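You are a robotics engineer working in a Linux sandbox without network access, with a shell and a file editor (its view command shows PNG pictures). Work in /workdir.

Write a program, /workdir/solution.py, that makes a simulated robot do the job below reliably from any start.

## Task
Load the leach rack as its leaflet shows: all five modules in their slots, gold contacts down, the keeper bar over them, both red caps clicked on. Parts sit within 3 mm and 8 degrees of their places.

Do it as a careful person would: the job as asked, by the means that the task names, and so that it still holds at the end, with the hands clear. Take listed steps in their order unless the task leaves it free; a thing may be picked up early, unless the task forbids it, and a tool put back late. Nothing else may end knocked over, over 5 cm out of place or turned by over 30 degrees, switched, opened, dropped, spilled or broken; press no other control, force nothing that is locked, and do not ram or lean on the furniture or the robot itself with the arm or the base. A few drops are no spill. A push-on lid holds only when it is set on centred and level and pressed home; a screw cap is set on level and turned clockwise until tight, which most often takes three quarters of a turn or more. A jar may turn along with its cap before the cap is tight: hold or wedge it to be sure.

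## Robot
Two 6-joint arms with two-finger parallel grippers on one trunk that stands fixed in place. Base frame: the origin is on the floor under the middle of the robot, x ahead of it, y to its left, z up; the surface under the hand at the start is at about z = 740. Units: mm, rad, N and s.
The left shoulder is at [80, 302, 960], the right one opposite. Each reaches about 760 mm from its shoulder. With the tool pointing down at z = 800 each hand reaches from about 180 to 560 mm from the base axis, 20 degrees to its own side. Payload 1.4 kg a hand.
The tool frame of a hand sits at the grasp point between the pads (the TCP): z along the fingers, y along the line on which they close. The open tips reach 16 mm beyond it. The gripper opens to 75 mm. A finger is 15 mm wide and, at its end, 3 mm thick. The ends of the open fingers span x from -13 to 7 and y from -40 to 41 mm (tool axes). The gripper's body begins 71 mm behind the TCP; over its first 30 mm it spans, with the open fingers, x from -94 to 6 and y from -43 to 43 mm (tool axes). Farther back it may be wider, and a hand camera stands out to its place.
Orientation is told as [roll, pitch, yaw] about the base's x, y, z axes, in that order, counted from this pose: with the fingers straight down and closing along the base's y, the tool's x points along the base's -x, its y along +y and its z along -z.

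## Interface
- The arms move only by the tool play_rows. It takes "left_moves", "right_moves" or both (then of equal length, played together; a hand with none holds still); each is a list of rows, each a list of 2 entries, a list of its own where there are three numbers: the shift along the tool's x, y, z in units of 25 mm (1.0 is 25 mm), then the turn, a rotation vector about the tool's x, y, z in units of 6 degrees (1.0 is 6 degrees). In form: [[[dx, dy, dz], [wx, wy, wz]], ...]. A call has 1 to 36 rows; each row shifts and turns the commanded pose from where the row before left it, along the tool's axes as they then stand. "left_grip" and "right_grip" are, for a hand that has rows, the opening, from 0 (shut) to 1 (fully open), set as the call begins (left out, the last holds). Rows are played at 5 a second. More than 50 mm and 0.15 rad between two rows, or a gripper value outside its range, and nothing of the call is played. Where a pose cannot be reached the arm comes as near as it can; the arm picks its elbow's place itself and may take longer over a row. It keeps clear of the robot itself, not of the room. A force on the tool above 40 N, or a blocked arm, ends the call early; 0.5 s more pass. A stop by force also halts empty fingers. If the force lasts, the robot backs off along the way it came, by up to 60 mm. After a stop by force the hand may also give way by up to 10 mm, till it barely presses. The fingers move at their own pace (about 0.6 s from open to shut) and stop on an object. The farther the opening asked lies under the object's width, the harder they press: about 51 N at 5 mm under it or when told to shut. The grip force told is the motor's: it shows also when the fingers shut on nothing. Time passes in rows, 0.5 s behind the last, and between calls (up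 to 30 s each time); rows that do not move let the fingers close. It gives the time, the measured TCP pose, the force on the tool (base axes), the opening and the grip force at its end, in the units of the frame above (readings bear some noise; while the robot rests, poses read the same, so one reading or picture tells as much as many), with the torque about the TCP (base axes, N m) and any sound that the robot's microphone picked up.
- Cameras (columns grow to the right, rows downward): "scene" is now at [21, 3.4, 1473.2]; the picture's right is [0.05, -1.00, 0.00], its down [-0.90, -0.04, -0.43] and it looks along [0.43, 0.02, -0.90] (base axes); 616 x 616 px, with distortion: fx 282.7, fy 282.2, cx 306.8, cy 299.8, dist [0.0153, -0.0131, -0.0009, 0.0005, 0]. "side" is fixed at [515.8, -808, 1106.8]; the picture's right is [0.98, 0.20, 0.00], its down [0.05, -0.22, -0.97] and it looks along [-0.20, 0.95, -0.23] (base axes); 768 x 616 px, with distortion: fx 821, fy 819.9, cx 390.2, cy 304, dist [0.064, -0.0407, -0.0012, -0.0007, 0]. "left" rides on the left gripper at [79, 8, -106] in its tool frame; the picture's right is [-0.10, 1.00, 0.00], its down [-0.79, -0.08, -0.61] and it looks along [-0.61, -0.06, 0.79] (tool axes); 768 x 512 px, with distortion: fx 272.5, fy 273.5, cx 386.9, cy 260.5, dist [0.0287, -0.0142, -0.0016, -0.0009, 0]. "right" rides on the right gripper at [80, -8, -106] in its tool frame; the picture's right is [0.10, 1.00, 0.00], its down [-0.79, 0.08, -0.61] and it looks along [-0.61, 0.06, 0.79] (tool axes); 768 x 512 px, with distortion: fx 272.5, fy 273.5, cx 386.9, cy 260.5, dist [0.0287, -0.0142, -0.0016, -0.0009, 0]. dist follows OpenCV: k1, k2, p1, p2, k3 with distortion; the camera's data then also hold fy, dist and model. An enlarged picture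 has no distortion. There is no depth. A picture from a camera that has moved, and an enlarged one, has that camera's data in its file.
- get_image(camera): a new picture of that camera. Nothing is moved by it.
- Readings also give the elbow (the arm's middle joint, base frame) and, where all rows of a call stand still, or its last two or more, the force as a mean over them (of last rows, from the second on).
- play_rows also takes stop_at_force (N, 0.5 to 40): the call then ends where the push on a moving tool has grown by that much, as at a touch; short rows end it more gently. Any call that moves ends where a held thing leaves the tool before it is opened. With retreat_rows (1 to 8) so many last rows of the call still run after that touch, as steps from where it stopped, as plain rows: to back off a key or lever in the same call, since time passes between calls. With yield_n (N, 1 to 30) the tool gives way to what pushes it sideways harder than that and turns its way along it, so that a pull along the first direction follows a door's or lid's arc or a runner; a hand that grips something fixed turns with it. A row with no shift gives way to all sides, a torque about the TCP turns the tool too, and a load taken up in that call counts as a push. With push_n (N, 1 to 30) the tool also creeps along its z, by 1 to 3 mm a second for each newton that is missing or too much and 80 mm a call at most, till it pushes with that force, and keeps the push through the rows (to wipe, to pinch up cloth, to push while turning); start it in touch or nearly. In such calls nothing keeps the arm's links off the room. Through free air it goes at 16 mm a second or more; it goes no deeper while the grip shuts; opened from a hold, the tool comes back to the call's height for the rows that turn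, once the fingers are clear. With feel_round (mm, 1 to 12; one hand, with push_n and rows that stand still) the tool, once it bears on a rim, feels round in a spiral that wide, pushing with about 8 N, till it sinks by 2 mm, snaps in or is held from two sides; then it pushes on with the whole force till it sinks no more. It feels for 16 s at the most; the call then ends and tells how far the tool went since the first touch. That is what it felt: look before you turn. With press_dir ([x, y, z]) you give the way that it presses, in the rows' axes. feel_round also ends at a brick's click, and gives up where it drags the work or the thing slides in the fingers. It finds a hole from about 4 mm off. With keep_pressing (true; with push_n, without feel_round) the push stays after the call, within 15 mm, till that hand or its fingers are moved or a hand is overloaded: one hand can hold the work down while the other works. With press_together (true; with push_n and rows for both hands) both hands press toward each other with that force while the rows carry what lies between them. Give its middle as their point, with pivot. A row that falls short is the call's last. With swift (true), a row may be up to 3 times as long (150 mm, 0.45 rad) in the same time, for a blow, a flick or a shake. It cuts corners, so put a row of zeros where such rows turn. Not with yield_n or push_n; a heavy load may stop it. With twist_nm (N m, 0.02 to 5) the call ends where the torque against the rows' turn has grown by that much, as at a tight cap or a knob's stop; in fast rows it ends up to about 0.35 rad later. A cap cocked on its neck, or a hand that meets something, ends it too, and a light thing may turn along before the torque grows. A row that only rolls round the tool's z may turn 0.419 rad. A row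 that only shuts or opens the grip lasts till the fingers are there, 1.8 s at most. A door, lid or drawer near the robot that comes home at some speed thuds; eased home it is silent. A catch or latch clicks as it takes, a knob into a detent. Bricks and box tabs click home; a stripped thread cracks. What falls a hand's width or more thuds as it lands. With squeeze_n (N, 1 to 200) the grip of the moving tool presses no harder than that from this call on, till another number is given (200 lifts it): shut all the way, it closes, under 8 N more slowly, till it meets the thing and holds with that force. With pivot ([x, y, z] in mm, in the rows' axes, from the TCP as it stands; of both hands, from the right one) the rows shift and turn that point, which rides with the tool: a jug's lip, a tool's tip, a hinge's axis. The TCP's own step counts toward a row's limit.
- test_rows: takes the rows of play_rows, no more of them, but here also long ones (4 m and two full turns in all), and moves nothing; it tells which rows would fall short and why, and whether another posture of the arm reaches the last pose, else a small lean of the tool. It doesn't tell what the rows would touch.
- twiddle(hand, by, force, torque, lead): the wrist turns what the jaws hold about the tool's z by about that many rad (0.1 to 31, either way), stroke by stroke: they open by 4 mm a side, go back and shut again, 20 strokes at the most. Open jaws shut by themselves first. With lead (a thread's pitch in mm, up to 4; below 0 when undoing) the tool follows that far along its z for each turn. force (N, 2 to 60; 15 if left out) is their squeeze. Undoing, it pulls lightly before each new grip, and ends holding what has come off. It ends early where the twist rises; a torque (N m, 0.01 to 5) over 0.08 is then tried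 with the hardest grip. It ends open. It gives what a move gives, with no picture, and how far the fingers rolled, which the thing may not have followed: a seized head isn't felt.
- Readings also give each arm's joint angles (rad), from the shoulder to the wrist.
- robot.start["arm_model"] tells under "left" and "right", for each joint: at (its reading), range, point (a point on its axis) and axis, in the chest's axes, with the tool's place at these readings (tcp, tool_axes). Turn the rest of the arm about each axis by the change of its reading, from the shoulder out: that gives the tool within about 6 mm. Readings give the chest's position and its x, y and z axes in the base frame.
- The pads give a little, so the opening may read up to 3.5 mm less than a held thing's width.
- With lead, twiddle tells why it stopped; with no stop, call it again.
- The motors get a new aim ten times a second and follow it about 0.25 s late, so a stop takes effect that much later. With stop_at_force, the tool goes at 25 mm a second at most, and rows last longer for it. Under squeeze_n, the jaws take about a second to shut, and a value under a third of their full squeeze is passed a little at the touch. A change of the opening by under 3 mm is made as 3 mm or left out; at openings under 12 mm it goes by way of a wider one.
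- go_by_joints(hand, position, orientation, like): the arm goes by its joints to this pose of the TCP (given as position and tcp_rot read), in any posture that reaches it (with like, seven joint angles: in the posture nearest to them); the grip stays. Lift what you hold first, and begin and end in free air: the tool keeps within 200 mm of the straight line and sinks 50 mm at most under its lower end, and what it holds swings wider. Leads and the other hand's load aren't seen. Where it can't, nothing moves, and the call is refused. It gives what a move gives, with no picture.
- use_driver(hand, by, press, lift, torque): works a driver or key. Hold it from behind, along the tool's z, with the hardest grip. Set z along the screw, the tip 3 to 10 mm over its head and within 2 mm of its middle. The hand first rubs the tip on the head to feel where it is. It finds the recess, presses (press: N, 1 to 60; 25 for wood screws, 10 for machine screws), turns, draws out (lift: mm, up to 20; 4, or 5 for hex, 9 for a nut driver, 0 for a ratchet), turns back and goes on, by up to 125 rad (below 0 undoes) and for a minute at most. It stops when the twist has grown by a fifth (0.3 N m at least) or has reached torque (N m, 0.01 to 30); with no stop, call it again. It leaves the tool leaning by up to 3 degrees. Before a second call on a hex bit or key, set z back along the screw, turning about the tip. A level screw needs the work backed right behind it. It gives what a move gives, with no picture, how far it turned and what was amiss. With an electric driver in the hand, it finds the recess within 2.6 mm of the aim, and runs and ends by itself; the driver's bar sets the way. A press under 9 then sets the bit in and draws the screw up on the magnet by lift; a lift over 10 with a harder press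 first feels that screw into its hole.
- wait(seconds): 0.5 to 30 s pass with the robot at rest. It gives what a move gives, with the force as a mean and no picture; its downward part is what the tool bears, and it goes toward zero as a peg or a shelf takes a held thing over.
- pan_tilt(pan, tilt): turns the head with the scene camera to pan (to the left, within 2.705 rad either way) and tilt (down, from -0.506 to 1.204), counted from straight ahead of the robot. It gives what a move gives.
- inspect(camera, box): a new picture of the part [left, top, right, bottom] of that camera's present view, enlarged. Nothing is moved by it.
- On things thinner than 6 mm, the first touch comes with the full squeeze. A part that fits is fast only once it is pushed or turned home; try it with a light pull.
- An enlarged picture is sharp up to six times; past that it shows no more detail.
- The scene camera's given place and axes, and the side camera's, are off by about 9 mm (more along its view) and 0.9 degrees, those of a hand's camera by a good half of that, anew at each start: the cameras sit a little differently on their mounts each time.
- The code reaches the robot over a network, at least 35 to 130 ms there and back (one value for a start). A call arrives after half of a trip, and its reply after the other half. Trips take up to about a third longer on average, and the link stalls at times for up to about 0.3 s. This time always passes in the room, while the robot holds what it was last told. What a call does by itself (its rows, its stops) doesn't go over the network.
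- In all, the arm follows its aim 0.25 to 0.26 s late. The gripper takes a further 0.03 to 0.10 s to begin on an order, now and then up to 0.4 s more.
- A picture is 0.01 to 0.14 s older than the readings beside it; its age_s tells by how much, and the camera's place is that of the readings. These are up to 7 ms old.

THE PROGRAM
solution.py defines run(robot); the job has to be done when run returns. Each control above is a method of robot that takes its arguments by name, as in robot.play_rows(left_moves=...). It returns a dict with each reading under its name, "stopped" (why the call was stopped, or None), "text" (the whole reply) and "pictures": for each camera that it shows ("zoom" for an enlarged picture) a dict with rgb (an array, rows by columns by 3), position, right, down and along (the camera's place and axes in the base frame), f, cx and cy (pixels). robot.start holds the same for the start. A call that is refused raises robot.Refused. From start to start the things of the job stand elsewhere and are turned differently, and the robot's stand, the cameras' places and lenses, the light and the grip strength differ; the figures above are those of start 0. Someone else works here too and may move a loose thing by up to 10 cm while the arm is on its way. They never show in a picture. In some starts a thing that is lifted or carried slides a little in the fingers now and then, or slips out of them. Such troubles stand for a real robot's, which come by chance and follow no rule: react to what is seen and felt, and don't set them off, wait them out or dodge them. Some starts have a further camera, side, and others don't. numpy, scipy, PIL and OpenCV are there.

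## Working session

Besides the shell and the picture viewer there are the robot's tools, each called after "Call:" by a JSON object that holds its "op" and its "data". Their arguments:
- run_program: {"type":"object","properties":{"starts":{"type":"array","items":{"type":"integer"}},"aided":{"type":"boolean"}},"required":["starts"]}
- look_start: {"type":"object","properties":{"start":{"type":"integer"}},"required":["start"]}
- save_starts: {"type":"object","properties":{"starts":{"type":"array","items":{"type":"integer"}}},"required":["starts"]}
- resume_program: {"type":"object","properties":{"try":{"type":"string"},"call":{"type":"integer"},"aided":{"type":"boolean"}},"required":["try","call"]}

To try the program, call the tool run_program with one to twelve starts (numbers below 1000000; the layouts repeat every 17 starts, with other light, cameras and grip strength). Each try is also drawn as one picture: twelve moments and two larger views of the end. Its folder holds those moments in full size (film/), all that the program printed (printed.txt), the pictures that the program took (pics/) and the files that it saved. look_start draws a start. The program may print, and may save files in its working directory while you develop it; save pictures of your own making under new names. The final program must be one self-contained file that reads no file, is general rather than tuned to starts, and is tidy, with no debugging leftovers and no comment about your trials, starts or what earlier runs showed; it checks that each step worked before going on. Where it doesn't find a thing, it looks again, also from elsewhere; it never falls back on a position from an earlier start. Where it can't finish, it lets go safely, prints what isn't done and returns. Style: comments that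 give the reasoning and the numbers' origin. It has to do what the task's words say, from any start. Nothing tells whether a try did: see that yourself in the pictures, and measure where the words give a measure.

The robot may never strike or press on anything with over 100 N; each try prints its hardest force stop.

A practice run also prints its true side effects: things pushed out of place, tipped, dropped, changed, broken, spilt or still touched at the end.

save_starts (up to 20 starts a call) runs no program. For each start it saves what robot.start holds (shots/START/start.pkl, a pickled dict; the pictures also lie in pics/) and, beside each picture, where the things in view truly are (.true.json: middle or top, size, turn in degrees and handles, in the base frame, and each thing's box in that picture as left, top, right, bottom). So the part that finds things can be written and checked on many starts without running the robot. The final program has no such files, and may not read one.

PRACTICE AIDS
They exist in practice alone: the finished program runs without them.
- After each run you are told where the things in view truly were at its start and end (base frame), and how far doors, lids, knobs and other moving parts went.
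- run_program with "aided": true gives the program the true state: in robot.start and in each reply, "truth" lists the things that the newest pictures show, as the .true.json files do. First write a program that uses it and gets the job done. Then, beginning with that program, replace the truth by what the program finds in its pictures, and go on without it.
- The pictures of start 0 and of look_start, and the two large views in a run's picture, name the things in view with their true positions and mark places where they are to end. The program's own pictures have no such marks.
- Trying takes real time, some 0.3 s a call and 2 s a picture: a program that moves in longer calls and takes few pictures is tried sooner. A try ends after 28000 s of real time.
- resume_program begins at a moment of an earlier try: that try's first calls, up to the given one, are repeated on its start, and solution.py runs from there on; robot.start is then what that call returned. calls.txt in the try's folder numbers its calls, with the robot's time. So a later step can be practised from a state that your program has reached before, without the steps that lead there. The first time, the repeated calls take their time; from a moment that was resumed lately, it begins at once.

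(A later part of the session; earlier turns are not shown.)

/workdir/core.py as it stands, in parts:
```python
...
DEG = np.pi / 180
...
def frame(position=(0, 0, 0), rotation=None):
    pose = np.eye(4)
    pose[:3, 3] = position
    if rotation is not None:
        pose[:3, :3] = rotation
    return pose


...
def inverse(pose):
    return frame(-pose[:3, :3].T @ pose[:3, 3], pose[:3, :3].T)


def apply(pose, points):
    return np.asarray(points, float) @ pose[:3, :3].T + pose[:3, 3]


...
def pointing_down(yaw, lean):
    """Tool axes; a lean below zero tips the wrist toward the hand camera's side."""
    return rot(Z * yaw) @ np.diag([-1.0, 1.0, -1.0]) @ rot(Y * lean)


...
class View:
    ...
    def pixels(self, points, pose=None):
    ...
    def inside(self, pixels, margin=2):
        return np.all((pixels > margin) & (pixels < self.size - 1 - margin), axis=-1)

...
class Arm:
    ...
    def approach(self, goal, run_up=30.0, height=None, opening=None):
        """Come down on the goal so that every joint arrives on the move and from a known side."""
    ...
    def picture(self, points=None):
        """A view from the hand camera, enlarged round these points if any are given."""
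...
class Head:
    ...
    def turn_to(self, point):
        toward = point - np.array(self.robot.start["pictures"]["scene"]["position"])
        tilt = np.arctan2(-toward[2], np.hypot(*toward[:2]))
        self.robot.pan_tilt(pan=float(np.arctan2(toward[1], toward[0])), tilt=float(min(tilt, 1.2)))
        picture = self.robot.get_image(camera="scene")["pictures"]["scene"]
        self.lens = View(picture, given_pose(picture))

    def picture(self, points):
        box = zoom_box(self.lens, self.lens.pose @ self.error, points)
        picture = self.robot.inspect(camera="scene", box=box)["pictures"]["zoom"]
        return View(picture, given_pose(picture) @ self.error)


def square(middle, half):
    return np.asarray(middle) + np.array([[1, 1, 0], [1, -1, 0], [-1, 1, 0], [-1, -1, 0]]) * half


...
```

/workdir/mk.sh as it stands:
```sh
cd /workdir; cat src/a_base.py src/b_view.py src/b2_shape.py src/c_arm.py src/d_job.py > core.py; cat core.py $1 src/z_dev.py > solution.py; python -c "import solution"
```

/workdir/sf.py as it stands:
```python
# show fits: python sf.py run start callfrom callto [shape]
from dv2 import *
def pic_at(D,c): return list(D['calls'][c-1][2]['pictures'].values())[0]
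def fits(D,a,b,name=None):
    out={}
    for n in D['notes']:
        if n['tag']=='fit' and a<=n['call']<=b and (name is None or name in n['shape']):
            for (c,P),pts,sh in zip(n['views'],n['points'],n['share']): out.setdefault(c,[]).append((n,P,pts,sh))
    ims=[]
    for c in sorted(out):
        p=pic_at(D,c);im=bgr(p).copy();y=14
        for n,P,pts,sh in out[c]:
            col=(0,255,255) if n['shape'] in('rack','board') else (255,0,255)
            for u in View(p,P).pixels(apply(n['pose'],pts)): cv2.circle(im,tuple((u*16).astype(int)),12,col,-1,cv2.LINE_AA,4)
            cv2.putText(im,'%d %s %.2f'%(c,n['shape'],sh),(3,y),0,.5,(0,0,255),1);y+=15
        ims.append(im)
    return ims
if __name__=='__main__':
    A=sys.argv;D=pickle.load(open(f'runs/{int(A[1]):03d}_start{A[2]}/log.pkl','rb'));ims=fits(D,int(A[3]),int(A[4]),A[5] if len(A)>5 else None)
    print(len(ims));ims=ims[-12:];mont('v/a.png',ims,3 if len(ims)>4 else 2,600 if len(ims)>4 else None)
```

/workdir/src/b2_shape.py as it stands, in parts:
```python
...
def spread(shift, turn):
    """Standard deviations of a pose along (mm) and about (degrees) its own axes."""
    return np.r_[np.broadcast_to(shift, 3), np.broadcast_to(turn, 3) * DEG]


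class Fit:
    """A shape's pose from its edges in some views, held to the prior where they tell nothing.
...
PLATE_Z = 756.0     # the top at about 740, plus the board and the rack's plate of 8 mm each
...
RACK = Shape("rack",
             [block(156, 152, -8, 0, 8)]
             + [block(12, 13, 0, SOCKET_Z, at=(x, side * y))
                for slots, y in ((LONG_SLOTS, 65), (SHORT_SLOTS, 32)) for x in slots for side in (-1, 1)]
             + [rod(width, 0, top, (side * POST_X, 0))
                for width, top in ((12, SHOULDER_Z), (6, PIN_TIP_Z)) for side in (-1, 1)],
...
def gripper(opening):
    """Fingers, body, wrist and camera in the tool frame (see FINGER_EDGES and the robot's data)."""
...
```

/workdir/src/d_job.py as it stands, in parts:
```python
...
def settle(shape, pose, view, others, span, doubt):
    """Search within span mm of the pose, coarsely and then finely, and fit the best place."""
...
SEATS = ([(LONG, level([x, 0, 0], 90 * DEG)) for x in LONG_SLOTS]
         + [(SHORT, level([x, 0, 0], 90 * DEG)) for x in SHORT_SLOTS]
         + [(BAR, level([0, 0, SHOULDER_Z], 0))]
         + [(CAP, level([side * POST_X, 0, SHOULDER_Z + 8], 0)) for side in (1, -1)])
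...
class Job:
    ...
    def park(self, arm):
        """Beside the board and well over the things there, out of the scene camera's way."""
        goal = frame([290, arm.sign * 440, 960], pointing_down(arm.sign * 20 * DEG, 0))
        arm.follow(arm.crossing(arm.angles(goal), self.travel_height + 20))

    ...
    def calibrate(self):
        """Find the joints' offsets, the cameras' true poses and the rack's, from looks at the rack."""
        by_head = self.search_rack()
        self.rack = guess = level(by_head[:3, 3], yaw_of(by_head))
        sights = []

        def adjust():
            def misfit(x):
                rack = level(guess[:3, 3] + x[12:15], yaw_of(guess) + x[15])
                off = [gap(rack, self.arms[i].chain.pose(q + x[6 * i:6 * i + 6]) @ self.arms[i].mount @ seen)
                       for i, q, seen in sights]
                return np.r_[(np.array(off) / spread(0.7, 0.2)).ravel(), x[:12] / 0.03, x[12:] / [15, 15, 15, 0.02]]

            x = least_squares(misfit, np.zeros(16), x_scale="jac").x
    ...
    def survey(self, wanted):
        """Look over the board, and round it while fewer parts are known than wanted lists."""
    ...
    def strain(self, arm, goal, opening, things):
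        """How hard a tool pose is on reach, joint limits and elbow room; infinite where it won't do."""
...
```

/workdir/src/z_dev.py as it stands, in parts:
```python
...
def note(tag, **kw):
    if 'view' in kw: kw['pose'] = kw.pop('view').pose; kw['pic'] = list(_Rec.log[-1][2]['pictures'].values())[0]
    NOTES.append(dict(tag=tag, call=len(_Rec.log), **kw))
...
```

Call:
{"op": "run_program", "data": {"starts": [0]}}

```text
start 0: the program ran to its end; ended at 277 s after 164 calls; force stops 0; side effects: lr module is still touched; picture: runs/011_start0/film.png
truly, at the start (base frame, mm): scrap module middle [390.0, 205.0, 764.0], turned 0.0 degrees; laptop scrap module middle [430.0, -60.0, 763.0], turned 0.0 degrees; scrap module middle [390.0, 250.0, 764.0], turned 0.0 degrees; laptop scrap module middle [430.0, -105.0, 763.0], turned 0.0 degrees; scrap module middle [390.0, 295.0, 764.0], turned 0.0 degrees; keeper bar middle [275.0, -80.0, 762.0], turned -7.0 degrees; post cap middle [358.0, -68.0, 756.0], turned 126.0 degrees; post cap middle [308.0, 134.0, 757.0], turned 171.0 degrees; folded scrub top middle [409.0, -374.0, 769.0], turned -89.0 degrees; folded scrub top middle [426.0, -369.0, 749.0], turned -91.0 degrees; blue scrub top middle [420.0, 535.0, 758.0], its own corners (two of the hem, then the upper outer ends) [[337.0, 731.0, 742.0], [204.0, 380.0, 741.0], [512.0, 314.0, 741.0], [481.0, 813.0, 747.0]], the middle of its top edge [535.0, 536.0, 752.0], 38% lying open; rack kit board middle [390.0, 70.0, 749.0], turned -90.0 degrees; leach rack middle [420.0, 70.0, 776.0], turned -90.0 degrees
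truly, at the end (base frame, mm): scrap module middle [376.0, 70.0, 771.0], turned -90.0 degrees; laptop scrap module middle [398.0, 71.0, 771.0], turned -90.0 degrees; scrap module middle [420.0, 70.0, 771.0], turned -90.0 degrees; laptop scrap module middle [441.0, 70.0, 784.0], turned -89.0 degrees; scrap module middle [464.0, 71.0, 771.0], turned -90.0 degrees; keeper bar middle [275.0, -80.0, 762.0], turned -7.0 degrees; post cap middle [358.0, -68.0, 756.0], turned 126.0 degrees; post cap middle [308.0, 134.0, 757.0], turned 171.0 degrees; leach rack middle [420.0, 70.0, 776.0], turned -90.0 degrees; rack kit board middle [390.0, 70.0, 749.0], turned -90.0 degrees; leach rack leaflet middle [676.0, 71.0, 873.0], turned -80.0 degrees; folded scrub top middle [409.0, -374.0, 769.0], turned -89.0 degrees; folded scrub top middle [426.0, -369.0, 749.0], turned -91.0 degrees
07408] [0.9939024390243902] [ 0.63  0.85 -1.07 -0.   -0.    0.  ] [0.5, 0.7578947368421053] [-0.32  0.32  0.79 -0.   -0.01 -0.  ] [0.22 0.17 0.36 0.01 0.01 0.01]
  hover [-1.04 -1.07 -0.19 -1.04 -1.35  0.1 ]
   measure [0.9338235294117647] [0.9940828402366864] [ 0.41  0.5  -1.19 -0.   -0.   -0.  ] [0.6, 0.75] [-0.2   0.12  0.36 -0.    0.   -0.  ] [0.21 0.15 0.34 0.01 0.01 0.01]
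  hover [-0.95  0.11  1.22 -0.95  0.07  0.78]
  down [ 1.04 -1.3   4.08 -0.01 -0.01 -0.  ] [-0.2, 0.3, 4.9]
   measure [0.9333333333333333] [1.0] [ 0.58  0.68 -1.45 -0.   -0.    0.  ] [0.6024096385542169, 0.7684210526315789] [ 0.06  0.22  0.47 -0.   -0.01 -0.  ] [0.22 0.15 0.35 0.01 0.01 0.  ]
  hover [-0.29 -0.1   1.25 -0.29 -0.58  1.52]
  down [ 0.91 -1.55  5.08 -0.01 -0.01 -0.01] [0.3, 0.4, 5.6]
   measure [0.9393939393939394] [0.9941860465116279] [ 0.57  0.61 -1.54 -0.   -0.    0.  ] [0.5581395348837209, 0.75] [-0.18  0.18  0.17 -0.   -0.01 -0.  ] [0.22 0.14 0.33 0.01 0.01 0.  ]
  hover [1.43 1.15 1.3  1.42 1.   2.34]
   measure [0.9172932330827067] [1.0] [ 0.32  0.6  -1.27 -0.   -0.    0.  ] [0.5697674418604651, 0.75] [-0.15  0.12  0.31 -0.   -0.   -0.  ] [0.22 0.13 0.31 0.01 0.01 0.  ]
  hover [-0.24 -1.03  0.31 -0.24 -1.18  0.4 ]
  down [ 0.93 -1.31  4.6  -0.01 -0.02 -0.  ] [-1.8, 0.7, 5.9]
   measure [0.9407407407407408] [0.9939024390243902] [ 0.55  0.6  -1.38 -0.   -0.    0.  ] [0.6206896551724138, 0.8125] [-0.04  0.11  0.44 -0.    0.   -0.  ] [0.25 0.13 0.31 0.01 0.01 0.  ]
  hover [-0.05 -1.2   0.24 -0.05 -1.52  0.  ]
   measure [0.9541984732824428] [0.9830508474576272] [ 0.4   0.8  -1.31 -0.   -0.    0.  ] [0.6551724137931034, 0.7956989247311828] [-0.8   0.18  0.41 -0.   -0.01 -0.  ] [0.21 0.12 0.3  0.01 0.01 0.  ]
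  hover [0.76 2.49 1.81 0.76 2.31 2.72]
   measure [0.9264705882352942] [1.0] [ 0.61  0.6  -1.34 -0.   -0.    0.  ] [0.6162790697674418, 0.7340425531914894] [ 0.17  0.11  0.42 -0.   -0.   -0.  ] [0.24 0.13 0.31 0.01 0.01 0.  ]
  hover [-0.43 -1.87 -0.   -0.43 -1.91  0.19]
Traceback (most recent call last):
  File "solution.py", line 1095, in run
    try: _run(_Rec(robot))
         ~~~~^^^^^^^^^^^^^
  File "solution.py", line 1063, in run
    job.load(shape, seat)
    ~~~~~~~~^^^^^^^^^^^^^
  File "solution.py", line 1034, in load
    self.put(shape, plan, held)
    ~~~~~~~~^^^^^^^^^^^^^^^^^^^
  File "solution.py", line 1022, in put
    raise Trouble(f"the {shape.name} does not go into its place")
<run_path>.Trouble: the short module does not go into its place
```

```bash
cd /workdir && grep -v measure runs/011_start0/printed.txt | head -90; grep measure runs/011_start0/printed.txt | head -12; python sf.py 11 0 95 125
```

```text
[433.775  87.368 756.094] 1.9987703999467585 [array([-0.033,  0.005, -0.002, -0.016,  0.033, -0.024]), array([ 0.039, -0.003, -0.005, -0.107, -0.006, -0.014])] [-31.753  -0.004  -8.003  -0.     -0.      0.001]
[[-0.26 -0.57  0.9  -0.23  0.07 -0.07]
 [-0.17  0.35  0.23 -0.06  0.17 -0.04]
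 [ 0.24  0.71 -0.27 -0.04  0.19 -0.16]
 [ 0.44  1.29 -1.41  0.17 -0.13  0.06]
 [-0.31 -0.25  0.33  0.01 -0.05  0.28]
 [-0.09 -1.44  0.13 -0.08  0.   -0.1 ]
 [-0.58  0.36  1.23  0.09  0.09 -0.04]
 [-0.24 -0.16 -0.42 -0.03  0.08  0.02]
 [ 0.87 -0.35 -0.06 -0.07  0.05  0.09]
 [ 0.38  0.05 -0.73 -0.01  0.06  0.09]
 [-0.25  0.07  0.08  0.03 -0.03 -0.08]]
keeper bar [294.3 -67.6 748.1] 84.6
short module [450.  -87.7 748.1] 1.9
long module [397.5 266.4 748.1] 1.9
long module [396.  311.1 748.1] 2.0
cap [377.4 -52.8 748.1] -179.5
cap [319.9 147.8 748.1] 46.0
long module [399.2 221.5 748.1] 1.8
short module [454.7 -42.8 748.1] 1.7
long module left 0.67 [399. 222. 748.] lean 12 [-2.7  0.  32.6] yaws 2 -90
   take 45 [ 1.79 -0.76 44.73  0.01  0.01 -0.01] [0.9401709401709402] [0.77 0.11 0.99 0.   0.01 0.  ]
   take 0 [ 0.21  1.27  0.56  0.03 -0.   -0.  ] [0.8608695652173913] [1.34 0.13 0.99 0.01 0.01 0.  ]
  hover [-3.39 -0.06 -1.13 -3.39 -0.6  -0.42]
  hover [ 0.43  0.1  -0.47  0.42 -0.63  0.67]
  down [ 0.65 -0.64  0.64  0.   -0.01 -0.01] [-0.4, 0.3, 4.2]
  check [-0.16 -0.13  0.17  0.    0.01 -0.  ] [0.9411764705882353]
long module left 0.53 [397. 266. 748.] lean 12 [-2.7  0.  32.6] yaws 2 -90
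   take 45 [ 1.58 -1.7  45.34 -0.    0.01 -0.  ] [0.9572649572649573] [0.79 0.1  0.99 0.   0.01 0.  ]
   take 0 [-0.27  1.9   0.47  0.04  0.    0.  ] [0.8956521739130435] [1.44 0.12 0.99 0.01 0.01 0.  ]
   take 0 [ 0.2   1.24 -0.24  0.04 -0.   -0.  ] [0.896551724137931] [1.42 0.13 0.99 0.01 0.01 0.  ]
  hover [-2.03  0.82 -0.19 -2.03  0.89  0.31]
  hover [-0.24  0.56  0.   -0.24  0.23  0.22]
  down [ 0.33 -0.13  0.15  0.   -0.01 -0.01] [-1.3, -0.5, 3.8]
  check [ 0.1  -0.11 -0.    0.    0.   -0.  ] [0.8970588235294118]
long module left 0.86 [396. 311. 748.] lean 12 [-2.7  0.  32.6] yaws 2 -90
   take 45 [ 3.19 -3.03 43.99 -0.01 -0.   -0.  ] [0.9655172413793104] [0.8  0.1  0.99 0.   0.01 0.  ]
   take 0 [-0.54  0.3   0.05  0.03  0.   -0.  ] [0.9043478260869565] [1.26 0.13 0.99 0.01 0.01 0.  ]
  hover [-1.26  1.12  0.02 -1.26  1.47  0.31]
  hover [-0.7   0.4   0.6  -0.7  -0.19  1.63]
  down [-0.18 -0.43 -0.01 -0.   -0.01 -0.  ] [-0.4, -1.5, 3.4]
  check [ 0.93 -0.05  0.17  0.    0.   -0.  ] [0.8529411764705882]
short module left 0.97 [455. -43. 748.] lean 22 [-5.3  0.  33. ] yaws 2 -90
   take 45 [-0.56  1.54 41.87  0.04  0.01 -0.01] [0.8235294117647058] [2.29 0.17 0.98 0.01 0.01 0.  ]
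   take 0 [ 0.42 -0.64  2.11  0.03 -0.01 -0.01] [0.797979797979798] [2.77 0.15 0.98 0.01 0.01 0.  ]
   take 0 [ 2.62  1.2   1.75  0.04  0.   -0.  ] [0.72] [2.16 0.16 0.92 0.01 0.01 0.  ]
   take 0 [1.61 1.01 0.66 0.04 0.   0.  ] [0.7373737373737373] [1.87 0.15 0.89 0.01 0.01 0.  ]
  hover [-5.42  0.98  6.2  -5.42  0.6   6.21]
  hover [-0.48  0.88  0.12 -0.48  0.62  0.59]
  down [-0.29 -0.04  2.59 -0.   -0.01 -0.  ] [-0.8, -0.9, 4.9]
  check [ 0.38 -0.09  0.32  0.    0.   -0.  ] [1.0]
short module left 1.58 [450. -88. 748.] lean 32 [-7.8  0.  32.9] yaws 2 -90
   take 45 [-4.27  1.86 44.91  0.02  0.   -0.01] [0.75] [1.61 0.25 0.91 0.01 0.01 0.  ]
   take 0 [-0.26  0.21  1.23  0.01 -0.01  0.  ] [0.7340425531914894] [2.24 0.22 0.8  0.01 0.01 0.  ]
  hover [-6.36  0.41  6.87 -6.36  0.35  6.75]
  hover [-0.38  0.5   0.69 -0.39  0.15  1.27]
  down [-0.34 -0.71  3.15 -0.   -0.01 -0.  ] [-0.2, -0.9, 4.8]
  hover [-1.08 -0.27 -0.25 -1.08 -0.47  0.27]
  hover [-0.2   0.3   0.11 -0.2   0.34  0.59]
  down [ 0.33 -0.63  3.57 -0.01 -0.01  0.  ] [-0.5, -0.1, 4.6]
  hover [-1.12  0.14  0.16 -1.12 -0.31  0.4 ]
  hover [-0.3   0.14  0.47 -0.3   0.07  0.48]
  down [ 0.43 -1.09  4.11 -0.   -0.   -0.  ] [-0.5, 0.6, 5.2]
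  hover [-1.04 -1.07 -0.19 -1.04 -1.35  0.1 ]
  hover [-0.95  0.11  1.22 -0.95  0.07  0.78]
  down [ 1.04 -1.3   4.08 -0.01 -0.01 -0.  ] [-0.2, 0.3, 4.9]
  hover [-0.29 -0.1   1.25 -0.29 -0.58  1.52]
  down [ 0.91 -1.55  5.08 -0.01 -0.01 -0.01] [0.3, 0.4, 5.6]
  hover [1.43 1.15 1.3  1.42 1.   2.34]
  hover [-0.24 -1.03  0.31 -0.24 -1.18  0.4 ]
  down [ 0.93 -1.31  4.6  -0.01 -0.02 -0.  ] [-1.8, 0.7, 5.9]
  hover [-0.05 -1.2   0.24 -0.05 -1.52  0.  ]
  hover [0.76 2.49 1.81 0.76 2.31 2.72]
  hover [-0.43 -1.87 -0.   -0.43 -1.91  0.19]
Traceback (most recent call last):
  File "solution.py", line 1095, in run
    try: _run(_Rec(robot))
         ~~~~^^^^^^^^^^^^^
  File "solution.py", line 1063, in run
    job.load(shape, seat)
    ~~~~~~~~^^^^^^^^^^^^^
  File "solution.py", line 1034, in load
    self.put(shape, plan, held)
    ~~~~~~~~^^^^^^^^^^^^^^^^^^^
  File "solution.py", line 1022, in put
    raise Trouble(f"the {shape.name} does not go into its place")
<run_path>.Trouble: the short module does not go into its place

   measure [1.0] [0.9905660377358491] [-0.26 -0.65  0.17 -0.   -0.   -0.  ] [0.547945205479452, 0.9514563106796117] [-1.49  0.02 -0.74  0.   -0.01 -0.01] [0.21 0.18 0.38 0.   0.01 0.  ]
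   measure [1.0] [1.0] [ 0.01 -0.6  -0.14 -0.   -0.   -0.  ] [0.6142857142857143, 0.9903846153846154] [-0.36 -0.02  0.44 -0.   -0.01 -0.  ] [0.22 0.17 0.35 0.   0.01 0.  ]
   measure [1.0] [0.989010989010989] [-0.13  0.04 -0.39 -0.   -0.   -0.  ] [0.5675675675675675, 0.9122807017543859] [-2.45 -0.04 -0.82 -0.   -0.01 -0.01] [0.21 0.17 0.33 0.   0.01 0.  ]
   measure [1.0] [0.9942196531791907] [-0.18 -0.08 -0.28 -0.   -0.   -0.  ] [0.6323529411764706, 0.9649122807017544] [-0.11 -0.11  0.4   0.   -0.   -0.  ] [0.23 0.18 0.33 0.   0.01 0.  ]
   measure [1.0] [0.9900990099009901] [-0.1   0.61 -0.32 -0.   -0.   -0.  ] [0.5616438356164384, 0.9672131147540983] [-1.04 -0.02 -0.39  0.   -0.01 -0.  ] [0.24 0.18 0.31 0.   0.01 0.  ]
   measure [1.0] [0.9900990099009901] [ 0.07  0.51 -0.51 -0.   -0.   -0.  ] [0.5492957746478874, 0.9344262295081968] [ 0.22  0.01  0.36  0.   -0.01 -0.  ] [0.25 0.18 0.3  0.   0.01 0.  ]
   measure [0.9420289855072463] [0.9779411764705882] [ 0.3   0.18 -0.35 -0.   -0.   -0.  ] [0.5974025974025974, 0.813953488372093] [-6.17  0.36  5.82 -0.   -0.   -0.  ] [0.2  0.16 0.36 0.01 0.01 0.  ]
   measure [0.9653465346534653] [0.9925373134328358] [-0.02 -0.05 -0.4  -0.   -0.   -0.  ] [0.5555555555555556, 0.7816091954022989] [-0.18  0.    0.34 -0.   -0.   -0.  ] [0.23 0.16 0.37 0.01 0.01 0.  ]
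   measure [0.95] [0.9943181818181818] [ 0.5   1.02 -1.44 -0.   -0.   -0.  ] [0.4875, 0.7857142857142857] [-7.23  0.12  5.83 -0.    0.   -0.  ] [0.22 0.17 0.34 0.01 0.01 0.01]
   measure [0.916030534351145] [0.9824561403508771] [ 0.53  0.92 -1.37 -0.   -0.    0.  ] [0.6153846153846154, 0.7708333333333334] [-0.45  0.2   0.66 -0.   -0.01 -0.01] [0.21 0.16 0.34 0.01 0.01 0.01]
   measure [0.927007299270073] [1.0] [ 0.2   0.75 -1.15 -0.   -0.    0.  ] [0.5125, 0.7604166666666666] [-0.16 -0.02  0.81 -0.   -0.01 -0.  ] [0.23 0.16 0.34 0.01 0.01 0.01]
   measure [0.9259259259259259] [0.9940828402366864] [ 0.26  0.77 -1.28 -0.   -0.    0.  ] [0.4675324675324675, 0.78125] [-0.52  0.25  0.52 -0.   -0.   -0.  ] [0.21 0.15 0.33 0.01 0.01 0.01]
13
```

View /workdir/v/a.png

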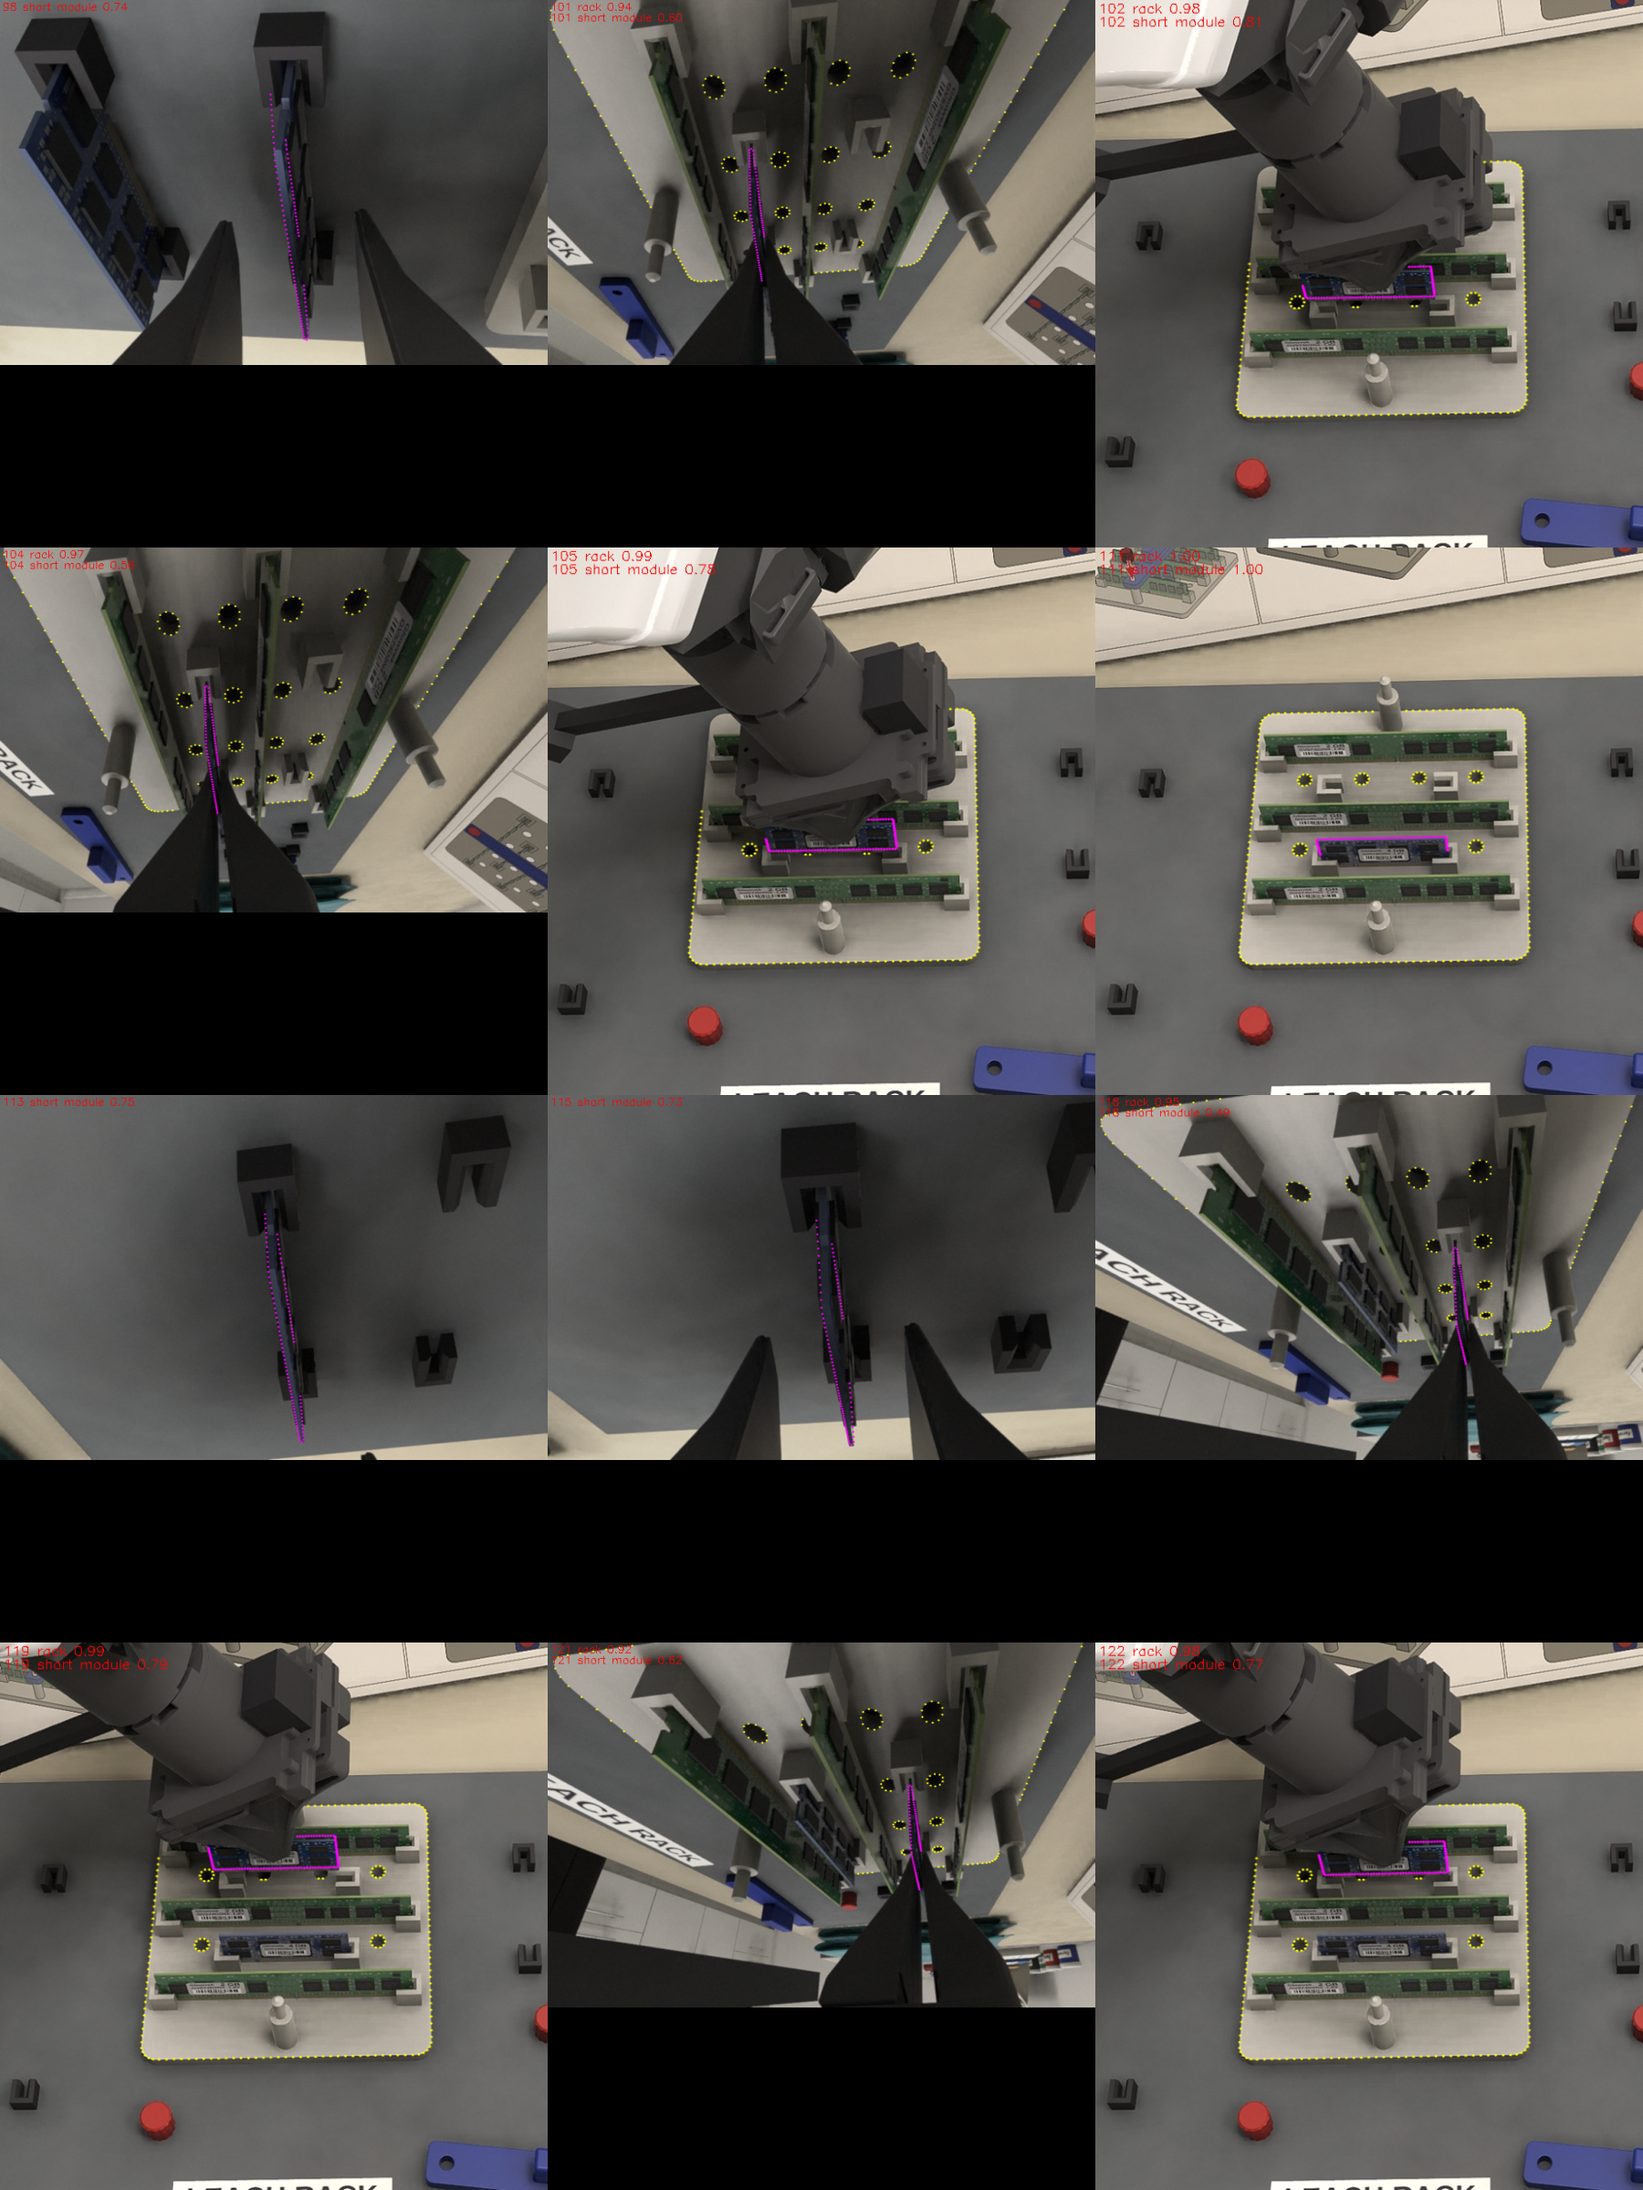

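```bash
cd /workdir && python - <<'EOF'
s=open('src/d_job.py').read()
s=s.replace("        sights = []\n","        sights = self.sights = []\n")
open('src/d_job.py','w').write(s)
EOF
cat > e7.py <<'EOF'
def run(robot):
    job = Job(robot)
    for arm in job.arms: job.park(arm)
    job.head.turn_to(np.array([470, 0, PLATE_Z]))
    job.calibrate()
    job.survey([shape for shape, _ in SEATS])
    note('loose',loose=[(s.name,p) for s,p in job.loose],rack=job.rack,board=job.board,error=job.head.error)
    n0=len(job.sights);rng=np.random.default_rng(1)
    for i,arm in enumerate(job.arms):
        k=0
        for t in range(200):
            p=job.rack[:3,3]+[rng.uniform(-120,60),rng.uniform(-170,170),rng.uniform(90,130)]
            G=frame(p,pointing_down(rng.uniform(-100,100)*DEG,rng.uniform(-35,10)*DEG))
            u=arm.lens.pixels(apply(job.rack,square([0,0,0],50)),G@arm.mount)
            if not (arm.lens.inside(u).all() and u[:,1].max()<260) or job.strain(arm,G,75.,[])==np.inf: continue
            arm.approach(G,height=job.travel_height+20);view=arm.picture();hand=[(gripper(75.),arm.pose)]
            fit=settle(RACK,job.rack,view,hand,15,spread(20,5));fit=Fit(RACK,fit.pose,spread(20,5),[view],hand)
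            if fit.share[0]>.7: job.sights.append((i,arm.motors,inverse(view.pose)@fit.pose));k+=1
            if k==7: break
        job.park(arm)
    note('cal',sights=job.sights,n0=n0,mounts=[a.mount for a in job.arms],offsets=[a.offsets for a in job.arms],rack=job.rack,lag=[a.lag for a in job.arms])
    print(n0,len(job.sights),len(job.loose))
EOF
sh mk.sh e7.py
```

```text
(no output)
```

Call:
{"op": "run_program", "data": {"starts": [1,3,8,11,13,14]}}

```text
start 1: the program ran to its end; ended at 155 s after 73 calls; force stops 0; side effects: none; picture: runs/012_start1/film.png
truly, at the start (base frame, mm): scrap module middle [490.0, 55.0, 764.0], turned 0.0 degrees; laptop scrap module middle [530.0, -210.0, 763.0], turned 0.0 degrees; scrap module middle [490.0, 100.0, 764.0], turned 0.0 degrees; laptop scrap module middle [530.0, -255.0, 763.0], turned 0.0 degrees; scrap module middle [490.0, 145.0, 764.0], turned 0.0 degrees; keeper bar middle [343.0, -215.0, 760.0], turned 23.0 degrees; post cap middle [643.0, -287.0, 748.0], turned -87.0 degrees; post cap middle [445.0, -289.0, 756.0], turned -164.0 degrees; rack kit board middle [490.0, -80.0, 749.0], turned -90.0 degrees; leach rack middle [520.0, -80.0, 776.0], turned -90.0 degrees; blue scrub top middle [520.0, 385.0, 758.0], its own corners (two of the hem, then the upper outer ends) [[437.0, 581.0, 742.0], [304.0, 230.0, 741.0], [613.0, 164.0, 741.0], [581.0, 663.0, 747.0]], the middle of its top edge [635.0, 385.0, 752.0], 38% lying open; folded scrub top middle [509.0, -524.0, 769.0], turned -89.0 degrees; folded scrub top middle [526.0, -519.0, 749.0], turned -91.0 degrees
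truly, at the end (base frame, mm): scrap module middle [490.0, 55.0, 764.0], turned 0.0 degrees; laptop scrap module middle [530.0, -210.0, 763.0], turned 0.0 degrees; scrap module middle [490.0, 100.0, 764.0], turned 0.0 degrees; laptop scrap module middle [530.0, -255.0, 763.0], turned 0.0 degrees; scrap module middle [490.0, 145.0, 764.0], turned 0.0 degrees; keeper bar middle [343.0, -215.0, 760.0], turned 23.0 degrees; post cap middle [643.0, -287.0, 748.0], turned -87.0 degrees; post cap middle [445.0, -289.0, 756.0], turned -164.0 degrees; folded scrub top middle [509.0, -524.0, 769.0], turned -89.0 degrees; blue scrub top middle [520.0, 385.0, 758.0], its own corners (two of the hem, then the upper outer ends) [[437.0, 581.0, 742.0], [304.0, 230.0, 741.0], [613.0, 164.0, 741.0], [581.0, 663.0, 747.0]], the middle of its top edge [635.0, 385.0, 752.0], 38% lying open; folded scrub top middle [526.0, -519.0, 749.0], turned -91.0 degrees
9 23 6

start 3: the program ran to its end; ended at 157 s after 66 calls; force stops 0; side effects: none; picture: runs/012_start3/film.png
truly, at the start (base frame, mm): scrap module middle [540.0, 155.0, 764.0], turned 0.0 degrees; laptop scrap module middle [580.0, -110.0, 763.0], turned 0.0 degrees; scrap module middle [540.0, 200.0, 764.0], turned 0.0 degrees; laptop scrap module middle [580.0, -155.0, 763.0], turned 0.0 degrees; scrap module middle [540.0, 245.0, 764.0], turned 0.0 degrees; keeper bar middle [462.0, -157.0, 762.0], turned -50.0 degrees; post cap middle [424.0, -73.0, 756.0], turned 140.0 degrees; post cap middle [669.0, -88.0, 756.0], turned -89.0 degrees; folded scrub top middle [559.0, -424.0, 769.0], turned -89.0 degrees; folded scrub top middle [576.0, -419.0, 749.0], turned -91.0 degrees; rack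 kit board middle [540.0, 20.0, 749.0], turned -90.0 degrees; blue scrub top middle [570.0, 485.0, 758.0], its own corners (two of the hem, then the upper outer ends) [[487.0, 681.0, 742.0], [354.0, 330.0, 741.0], [662.0, 264.0, 741.0], [631.0, 763.0, 747.0]], the middle of its top edge [685.0, 486.0, 752.0], 38% lying open; leach rack middle [570.0, 20.0, 776.0], turned -90.0 degrees
truly, at the end (base frame, mm): scrap module middle [540.0, 155.0, 764.0], turned 0.0 degrees; laptop scrap module middle [580.0, -110.0, 763.0], turned 0.0 degrees; scrap module middle [540.0, 200.0, 764.0], turned 0.0 degrees; laptop scrap module middle [580.0, -155.0, 763.0], turned 0.0 degrees; scrap module middle [540.0, 245.0, 764.0], turned 0.0 degrees; keeper bar middle [462.0, -157.0, 762.0], turned -50.0 degrees; post cap middle [424.0, -73.0, 756.0], turned 140.0 degrees; post cap middle [669.0, -88.0, 756.0], turned -89.0 degrees; folded scrub top middle [559.0, -424.0, 769.0], turned -89.0 degrees; blue scrub top middle [570.0, 485.0, 758.0], its own corners (two of the hem, then the upper outer ends) [[487.0, 681.0, 742.0], [354.0, 330.0, 741.0], [662.0, 264.0, 741.0], [631.0, 763.0, 747.0]], the middle of its top edge [685.0, 486.0, 752.0], 38% lying open; folded scrub top middle [576.0, -419.0, 749.0], turned -91.0 degrees
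8 22 7

start 8: the program ran to its end; ended at 158 s after 72 calls; force stops 0; side effects: none; picture: runs/012_start8/film.png
truly, at the start (base frame, mm): scrap module middle [440.0, 205.0, 764.0], turned 0.0 degrees; laptop scrap module middle [480.0, -60.0, 763.0], turned 0.0 degrees; scrap module middle [440.0, 250.0, 764.0], turned 0.0 degrees; laptop scrap module middle [480.0, -105.0, 763.0], turned 0.0 degrees; scrap module middle [440.0, 295.0, 764.0], turned 0.0 degrees; keeper bar middle [303.0, 108.0, 762.0], turned -139.0 degrees; post cap middle [539.0, 208.0, 757.0], turned 136.0 degrees; post cap middle [565.0, -58.0, 756.0], turned 44.0 degrees; folded scrub top middle [459.0, -374.0, 769.0], turned -89.0 degrees; folded scrub top middle [476.0, -369.0, 749.0], turned -91.0 degrees; rack kit board middle [440.0, 70.0, 749.0], turned -90.0 degrees; leach rack middle [470.0, 70.0, 776.0], turned -90.0 degrees; blue scrub top middle [470.0, 535.0, 758.0], its own corners (two of the hem, then the upper outer ends) [[387.0, 731.0, 742.0], [254.0, 380.0, 741.0], [563.0, 314.0, 741.0], [531.0, 813.0, 747.0]], the middle of its top edge [585.0, 535.0, 752.0], 38% lying open
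truly, at the end (base frame, mm): scrap module middle [440.0, 205.0, 764.0], turned 0.0 degrees; laptop scrap module middle [480.0, -60.0, 763.0], turned 0.0 degrees; scrap module middle [440.0, 250.0, 764.0], turned 0.0 degrees; laptop scrap module middle [480.0, -105.0, 763.0], turned 0.0 degrees; scrap module middle [440.0, 295.0, 764.0], turned 0.0 degrees; keeper bar middle [303.0, 108.0, 762.0], turned -139.0 degrees; post cap middle [539.0, 208.0, 757.0], turned 136.0 degrees; post cap middle [565.0, -58.0, 756.0], turned 44.0 degrees; folded scrub top middle [459.0, -374.0, 769.0], turned -89.0 degrees; blue scrub top middle [470.0, 535.0, 758.0], its own corners (two of the hem, then the upper outer ends) [[387.0, 731.0, 742.0], [254.0, 380.0, 741.0], [563.0, 314.0, 741.0], [531.0, 813.0, 747.0]], the middle of its top edge [585.0, 535.0, 752.0], 38% lying open; folded scrub top middle [476.0, -369.0, 749.0], turned -91.0 degrees; rack kit board middle [440.0, 70.0, 749.0], turned -90.0 degrees
9 23 7

start 11: the program ran to its end; ended at 160 s after 65 calls; force stops 0; side effects: none; picture: runs/012_start11/film.png
truly, at the start (base frame, mm): scrap module middle [490.0, 105.0, 764.0], turned 0.0 degrees; laptop scrap module middle [530.0, -160.0, 763.0], turned 0.0 degrees; scrap module middle [490.0, 150.0, 764.0], turned 0.0 degrees; laptop scrap module middle [530.0, -205.0, 763.0], turned 0.0 degrees; scrap module middle [490.0, 195.0, 764.0], turned 0.0 degrees; keeper bar middle [356.0, -128.0, 762.0], turned 15.0 degrees; post cap middle [457.0, -200.0, 756.0], turned 125.0 degrees; post cap middle [340.0, -261.0, 748.0], turned -123.0 degrees; folded scrub top middle [509.0, -474.0, 769.0], turned -89.0 degrees; blue scrub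 top middle [520.0, 435.0, 758.0], its own corners (two of the hem, then the upper outer ends) [[437.0, 631.0, 742.0], [304.0, 280.0, 741.0], [612.0, 214.0, 741.0], [581.0, 713.0, 747.0]], the middle of its top edge [635.0, 436.0, 752.0], 38% lying open; folded scrub top middle [526.0, -469.0, 749.0], turned -91.0 degrees; rack kit board middle [490.0, -30.0, 749.0], turned -90.0 degrees; leach rack middle [520.0, -30.0, 776.0], turned -90.0 degrees
truly, at the end (base frame, mm): scrap module middle [490.0, 105.0, 764.0], turned 0.0 degrees; laptop scrap module middle [530.0, -160.0, 763.0], turned 0.0 degrees; scrap module middle [490.0, 150.0, 764.0], turned 0.0 degrees; laptop scrap module middle [530.0, -205.0, 763.0], turned 0.0 degrees; scrap module middle [490.0, 195.0, 764.0], turned 0.0 degrees; keeper bar middle [356.0, -128.0, 762.0], turned 15.0 degrees; post cap middle [457.0, -200.0, 756.0], turned 125.0 degrees; post cap middle [340.0, -261.0, 748.0], turned -123.0 degrees; folded scrub top middle [509.0, -474.0, 769.0], turned -89.0 degrees; blue scrub top middle [520.0, 435.0, 758.0], its own corners (two of the hem, then the upper outer ends) [[437.0, 631.0, 742.0], [304.0, 280.0, 741.0], [612.0, 214.0, 741.0], [581.0, 713.0, 747.0]], the middle of its top edge [635.0, 436.0, 752.0], 38% lying open; folded scrub top middle [526.0, -469.0, 749.0], turned -91.0 degrees
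11 25 8

start 13: the program ran to its end; ended at 165 s after 73 calls; force stops 0; side effects: none; picture: runs/012_start13/film.png
truly, at the start (base frame, mm): scrap module middle [390.0, 105.0, 764.0], turned 0.0 degrees; laptop scrap module middle [430.0, -160.0, 763.0], turned 0.0 degrees; scrap module middle [390.0, 150.0, 764.0], turned 0.0 degrees; laptop scrap module middle [430.0, -205.0, 763.0], turned 0.0 degrees; scrap module middle [390.0, 195.0, 764.0], turned 0.0 degrees; keeper bar middle [420.0, -262.0, 762.0], turned -90.0 degrees; post cap middle [286.0, -151.0, 756.0], turned -66.0 degrees; post cap middle [237.0, -111.0, 748.0], turned 97.0 degrees; rack kit board middle [390.0, -30.0, 749.0], turned -90.0 degrees; leach rack middle [420.0, -30.0, 776.0], turned -90.0 degrees; leach rack leaflet middle [661.0, -13.0, 873.0], turned -89.0 degrees; blue scrub top middle [420.0, 435.0, 758.0], its own corners (two of the hem, then the upper outer ends) [[337.0, 631.0, 742.0], [204.0, 280.0, 741.0], [513.0, 214.0, 741.0], [481.0, 713.0, 747.0]], the middle of its top edge [535.0, 435.0, 752.0], 38% lying open; folded scrub top middle [409.0, -474.0, 769.0], turned -89.0 degrees; folded scrub top middle [426.0, -469.0, 749.0], turned -91.0 degrees
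truly, at the end (base frame, mm): scrap module middle [390.0, 105.0, 764.0], turned 0.0 degrees; laptop scrap module middle [430.0, -160.0, 763.0], turned 0.0 degrees; scrap module middle [390.0, 150.0, 764.0], turned 0.0 degrees; laptop scrap module middle [430.0, -205.0, 763.0], turned 0.0 degrees; scrap module middle [390.0, 195.0, 764.0], turned 0.0 degrees; keeper bar middle [420.0, -262.0, 762.0], turned -90.0 degrees; post cap middle [286.0, -151.0, 756.0], turned -66.0 degrees; post cap middle [237.0, -111.0, 748.0], turned 97.0 degrees; folded scrub top middle [409.0, -474.0, 769.0], turned -89.0 degrees; folded scrub top middle [426.0, -469.0, 749.0], turned -91.0 degrees; blue scrub top middle [420.0, 435.0, 758.0], its own corners (two of the hem, then the upper outer ends) [[337.0, 631.0, 742.0], [204.0, 280.0, 741.0], [513.0, 214.0, 741.0], [481.0, 713.0, 747.0]], the middle of its top edge [535.0, 435.0, 752.0], 38% lying open
12 26 8

start 14: the program ran to its end; ended at 159 s after 64 calls; force stops 0; side effects: none; picture: runs/012_start14/film.png
truly, at the start (base frame, mm): scrap module middle [440.0, 5.0, 764.0], turned 0.0 degrees; laptop scrap module middle [480.0, -260.0, 763.0], turned 0.0 degrees; scrap module middle [440.0, 50.0, 764.0], turned 0.0 degrees; laptop scrap module middle [480.0, -305.0, 763.0], turned 0.0 degrees; scrap module middle [440.0, 95.0, 764.0], turned 0.0 degrees; keeper bar middle [470.0, -362.0, 762.0], turned -90.0 degrees; post cap middle [329.0, 43.0, 757.0], turned -137.0 degrees; post cap middle [551.0, -309.0, 756.0], turned -28.0 degrees; rack kit board middle [440.0, -130.0, 749.0], turned -90.0 degrees; leach rack middle [470.0, -130.0, 776.0], turned -90.0 degrees; blue scrub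 top middle [470.0, 335.0, 758.0], its own corners (two of the hem, then the upper outer ends) [[387.0, 531.0, 742.0], [254.0, 180.0, 741.0], [563.0, 114.0, 741.0], [531.0, 613.0, 747.0]], the middle of its top edge [585.0, 336.0, 752.0], 38% lying open; leach rack leaflet middle [696.0, -132.0, 873.0], turned -91.0 degrees
truly, at the end (base frame, mm): scrap module middle [440.0, 5.0, 764.0], turned 0.0 degrees; laptop scrap module middle [480.0, -260.0, 763.0], turned 0.0 degrees; scrap module middle [440.0, 50.0, 764.0], turned 0.0 degrees; laptop scrap module middle [480.0, -305.0, 763.0], turned 0.0 degrees; scrap module middle [440.0, 95.0, 764.0], turned 0.0 degrees; keeper bar middle [470.0, -362.0, 762.0], turned -90.0 degrees; post cap middle [329.0, 43.0, 757.0], turned -137.0 degrees; post cap middle [551.0, -309.0, 756.0], turned -28.0 degrees; blue scrub top middle [470.0, 335.0, 758.0], its own corners (two of the hem, then the upper outer ends) [[387.0, 531.0, 742.0], [254.0, 180.0, 741.0], [563.0, 114.0, 741.0], [531.0, 613.0, 747.0]], the middle of its top edge [585.0, 336.0, 752.0], 38% lying open; folded scrub top middle [459.0, -574.0, 769.0], turned -89.0 degrees; folded scrub top middle [476.0, -569.0, 749.0], turned -91.0 degrees; rack kit board middle [440.0, -130.0, 749.0], turned -90.0 degrees; leach rack middle [470.0, -130.0, 776.0], turned -90.0 degrees
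11 25 8
```

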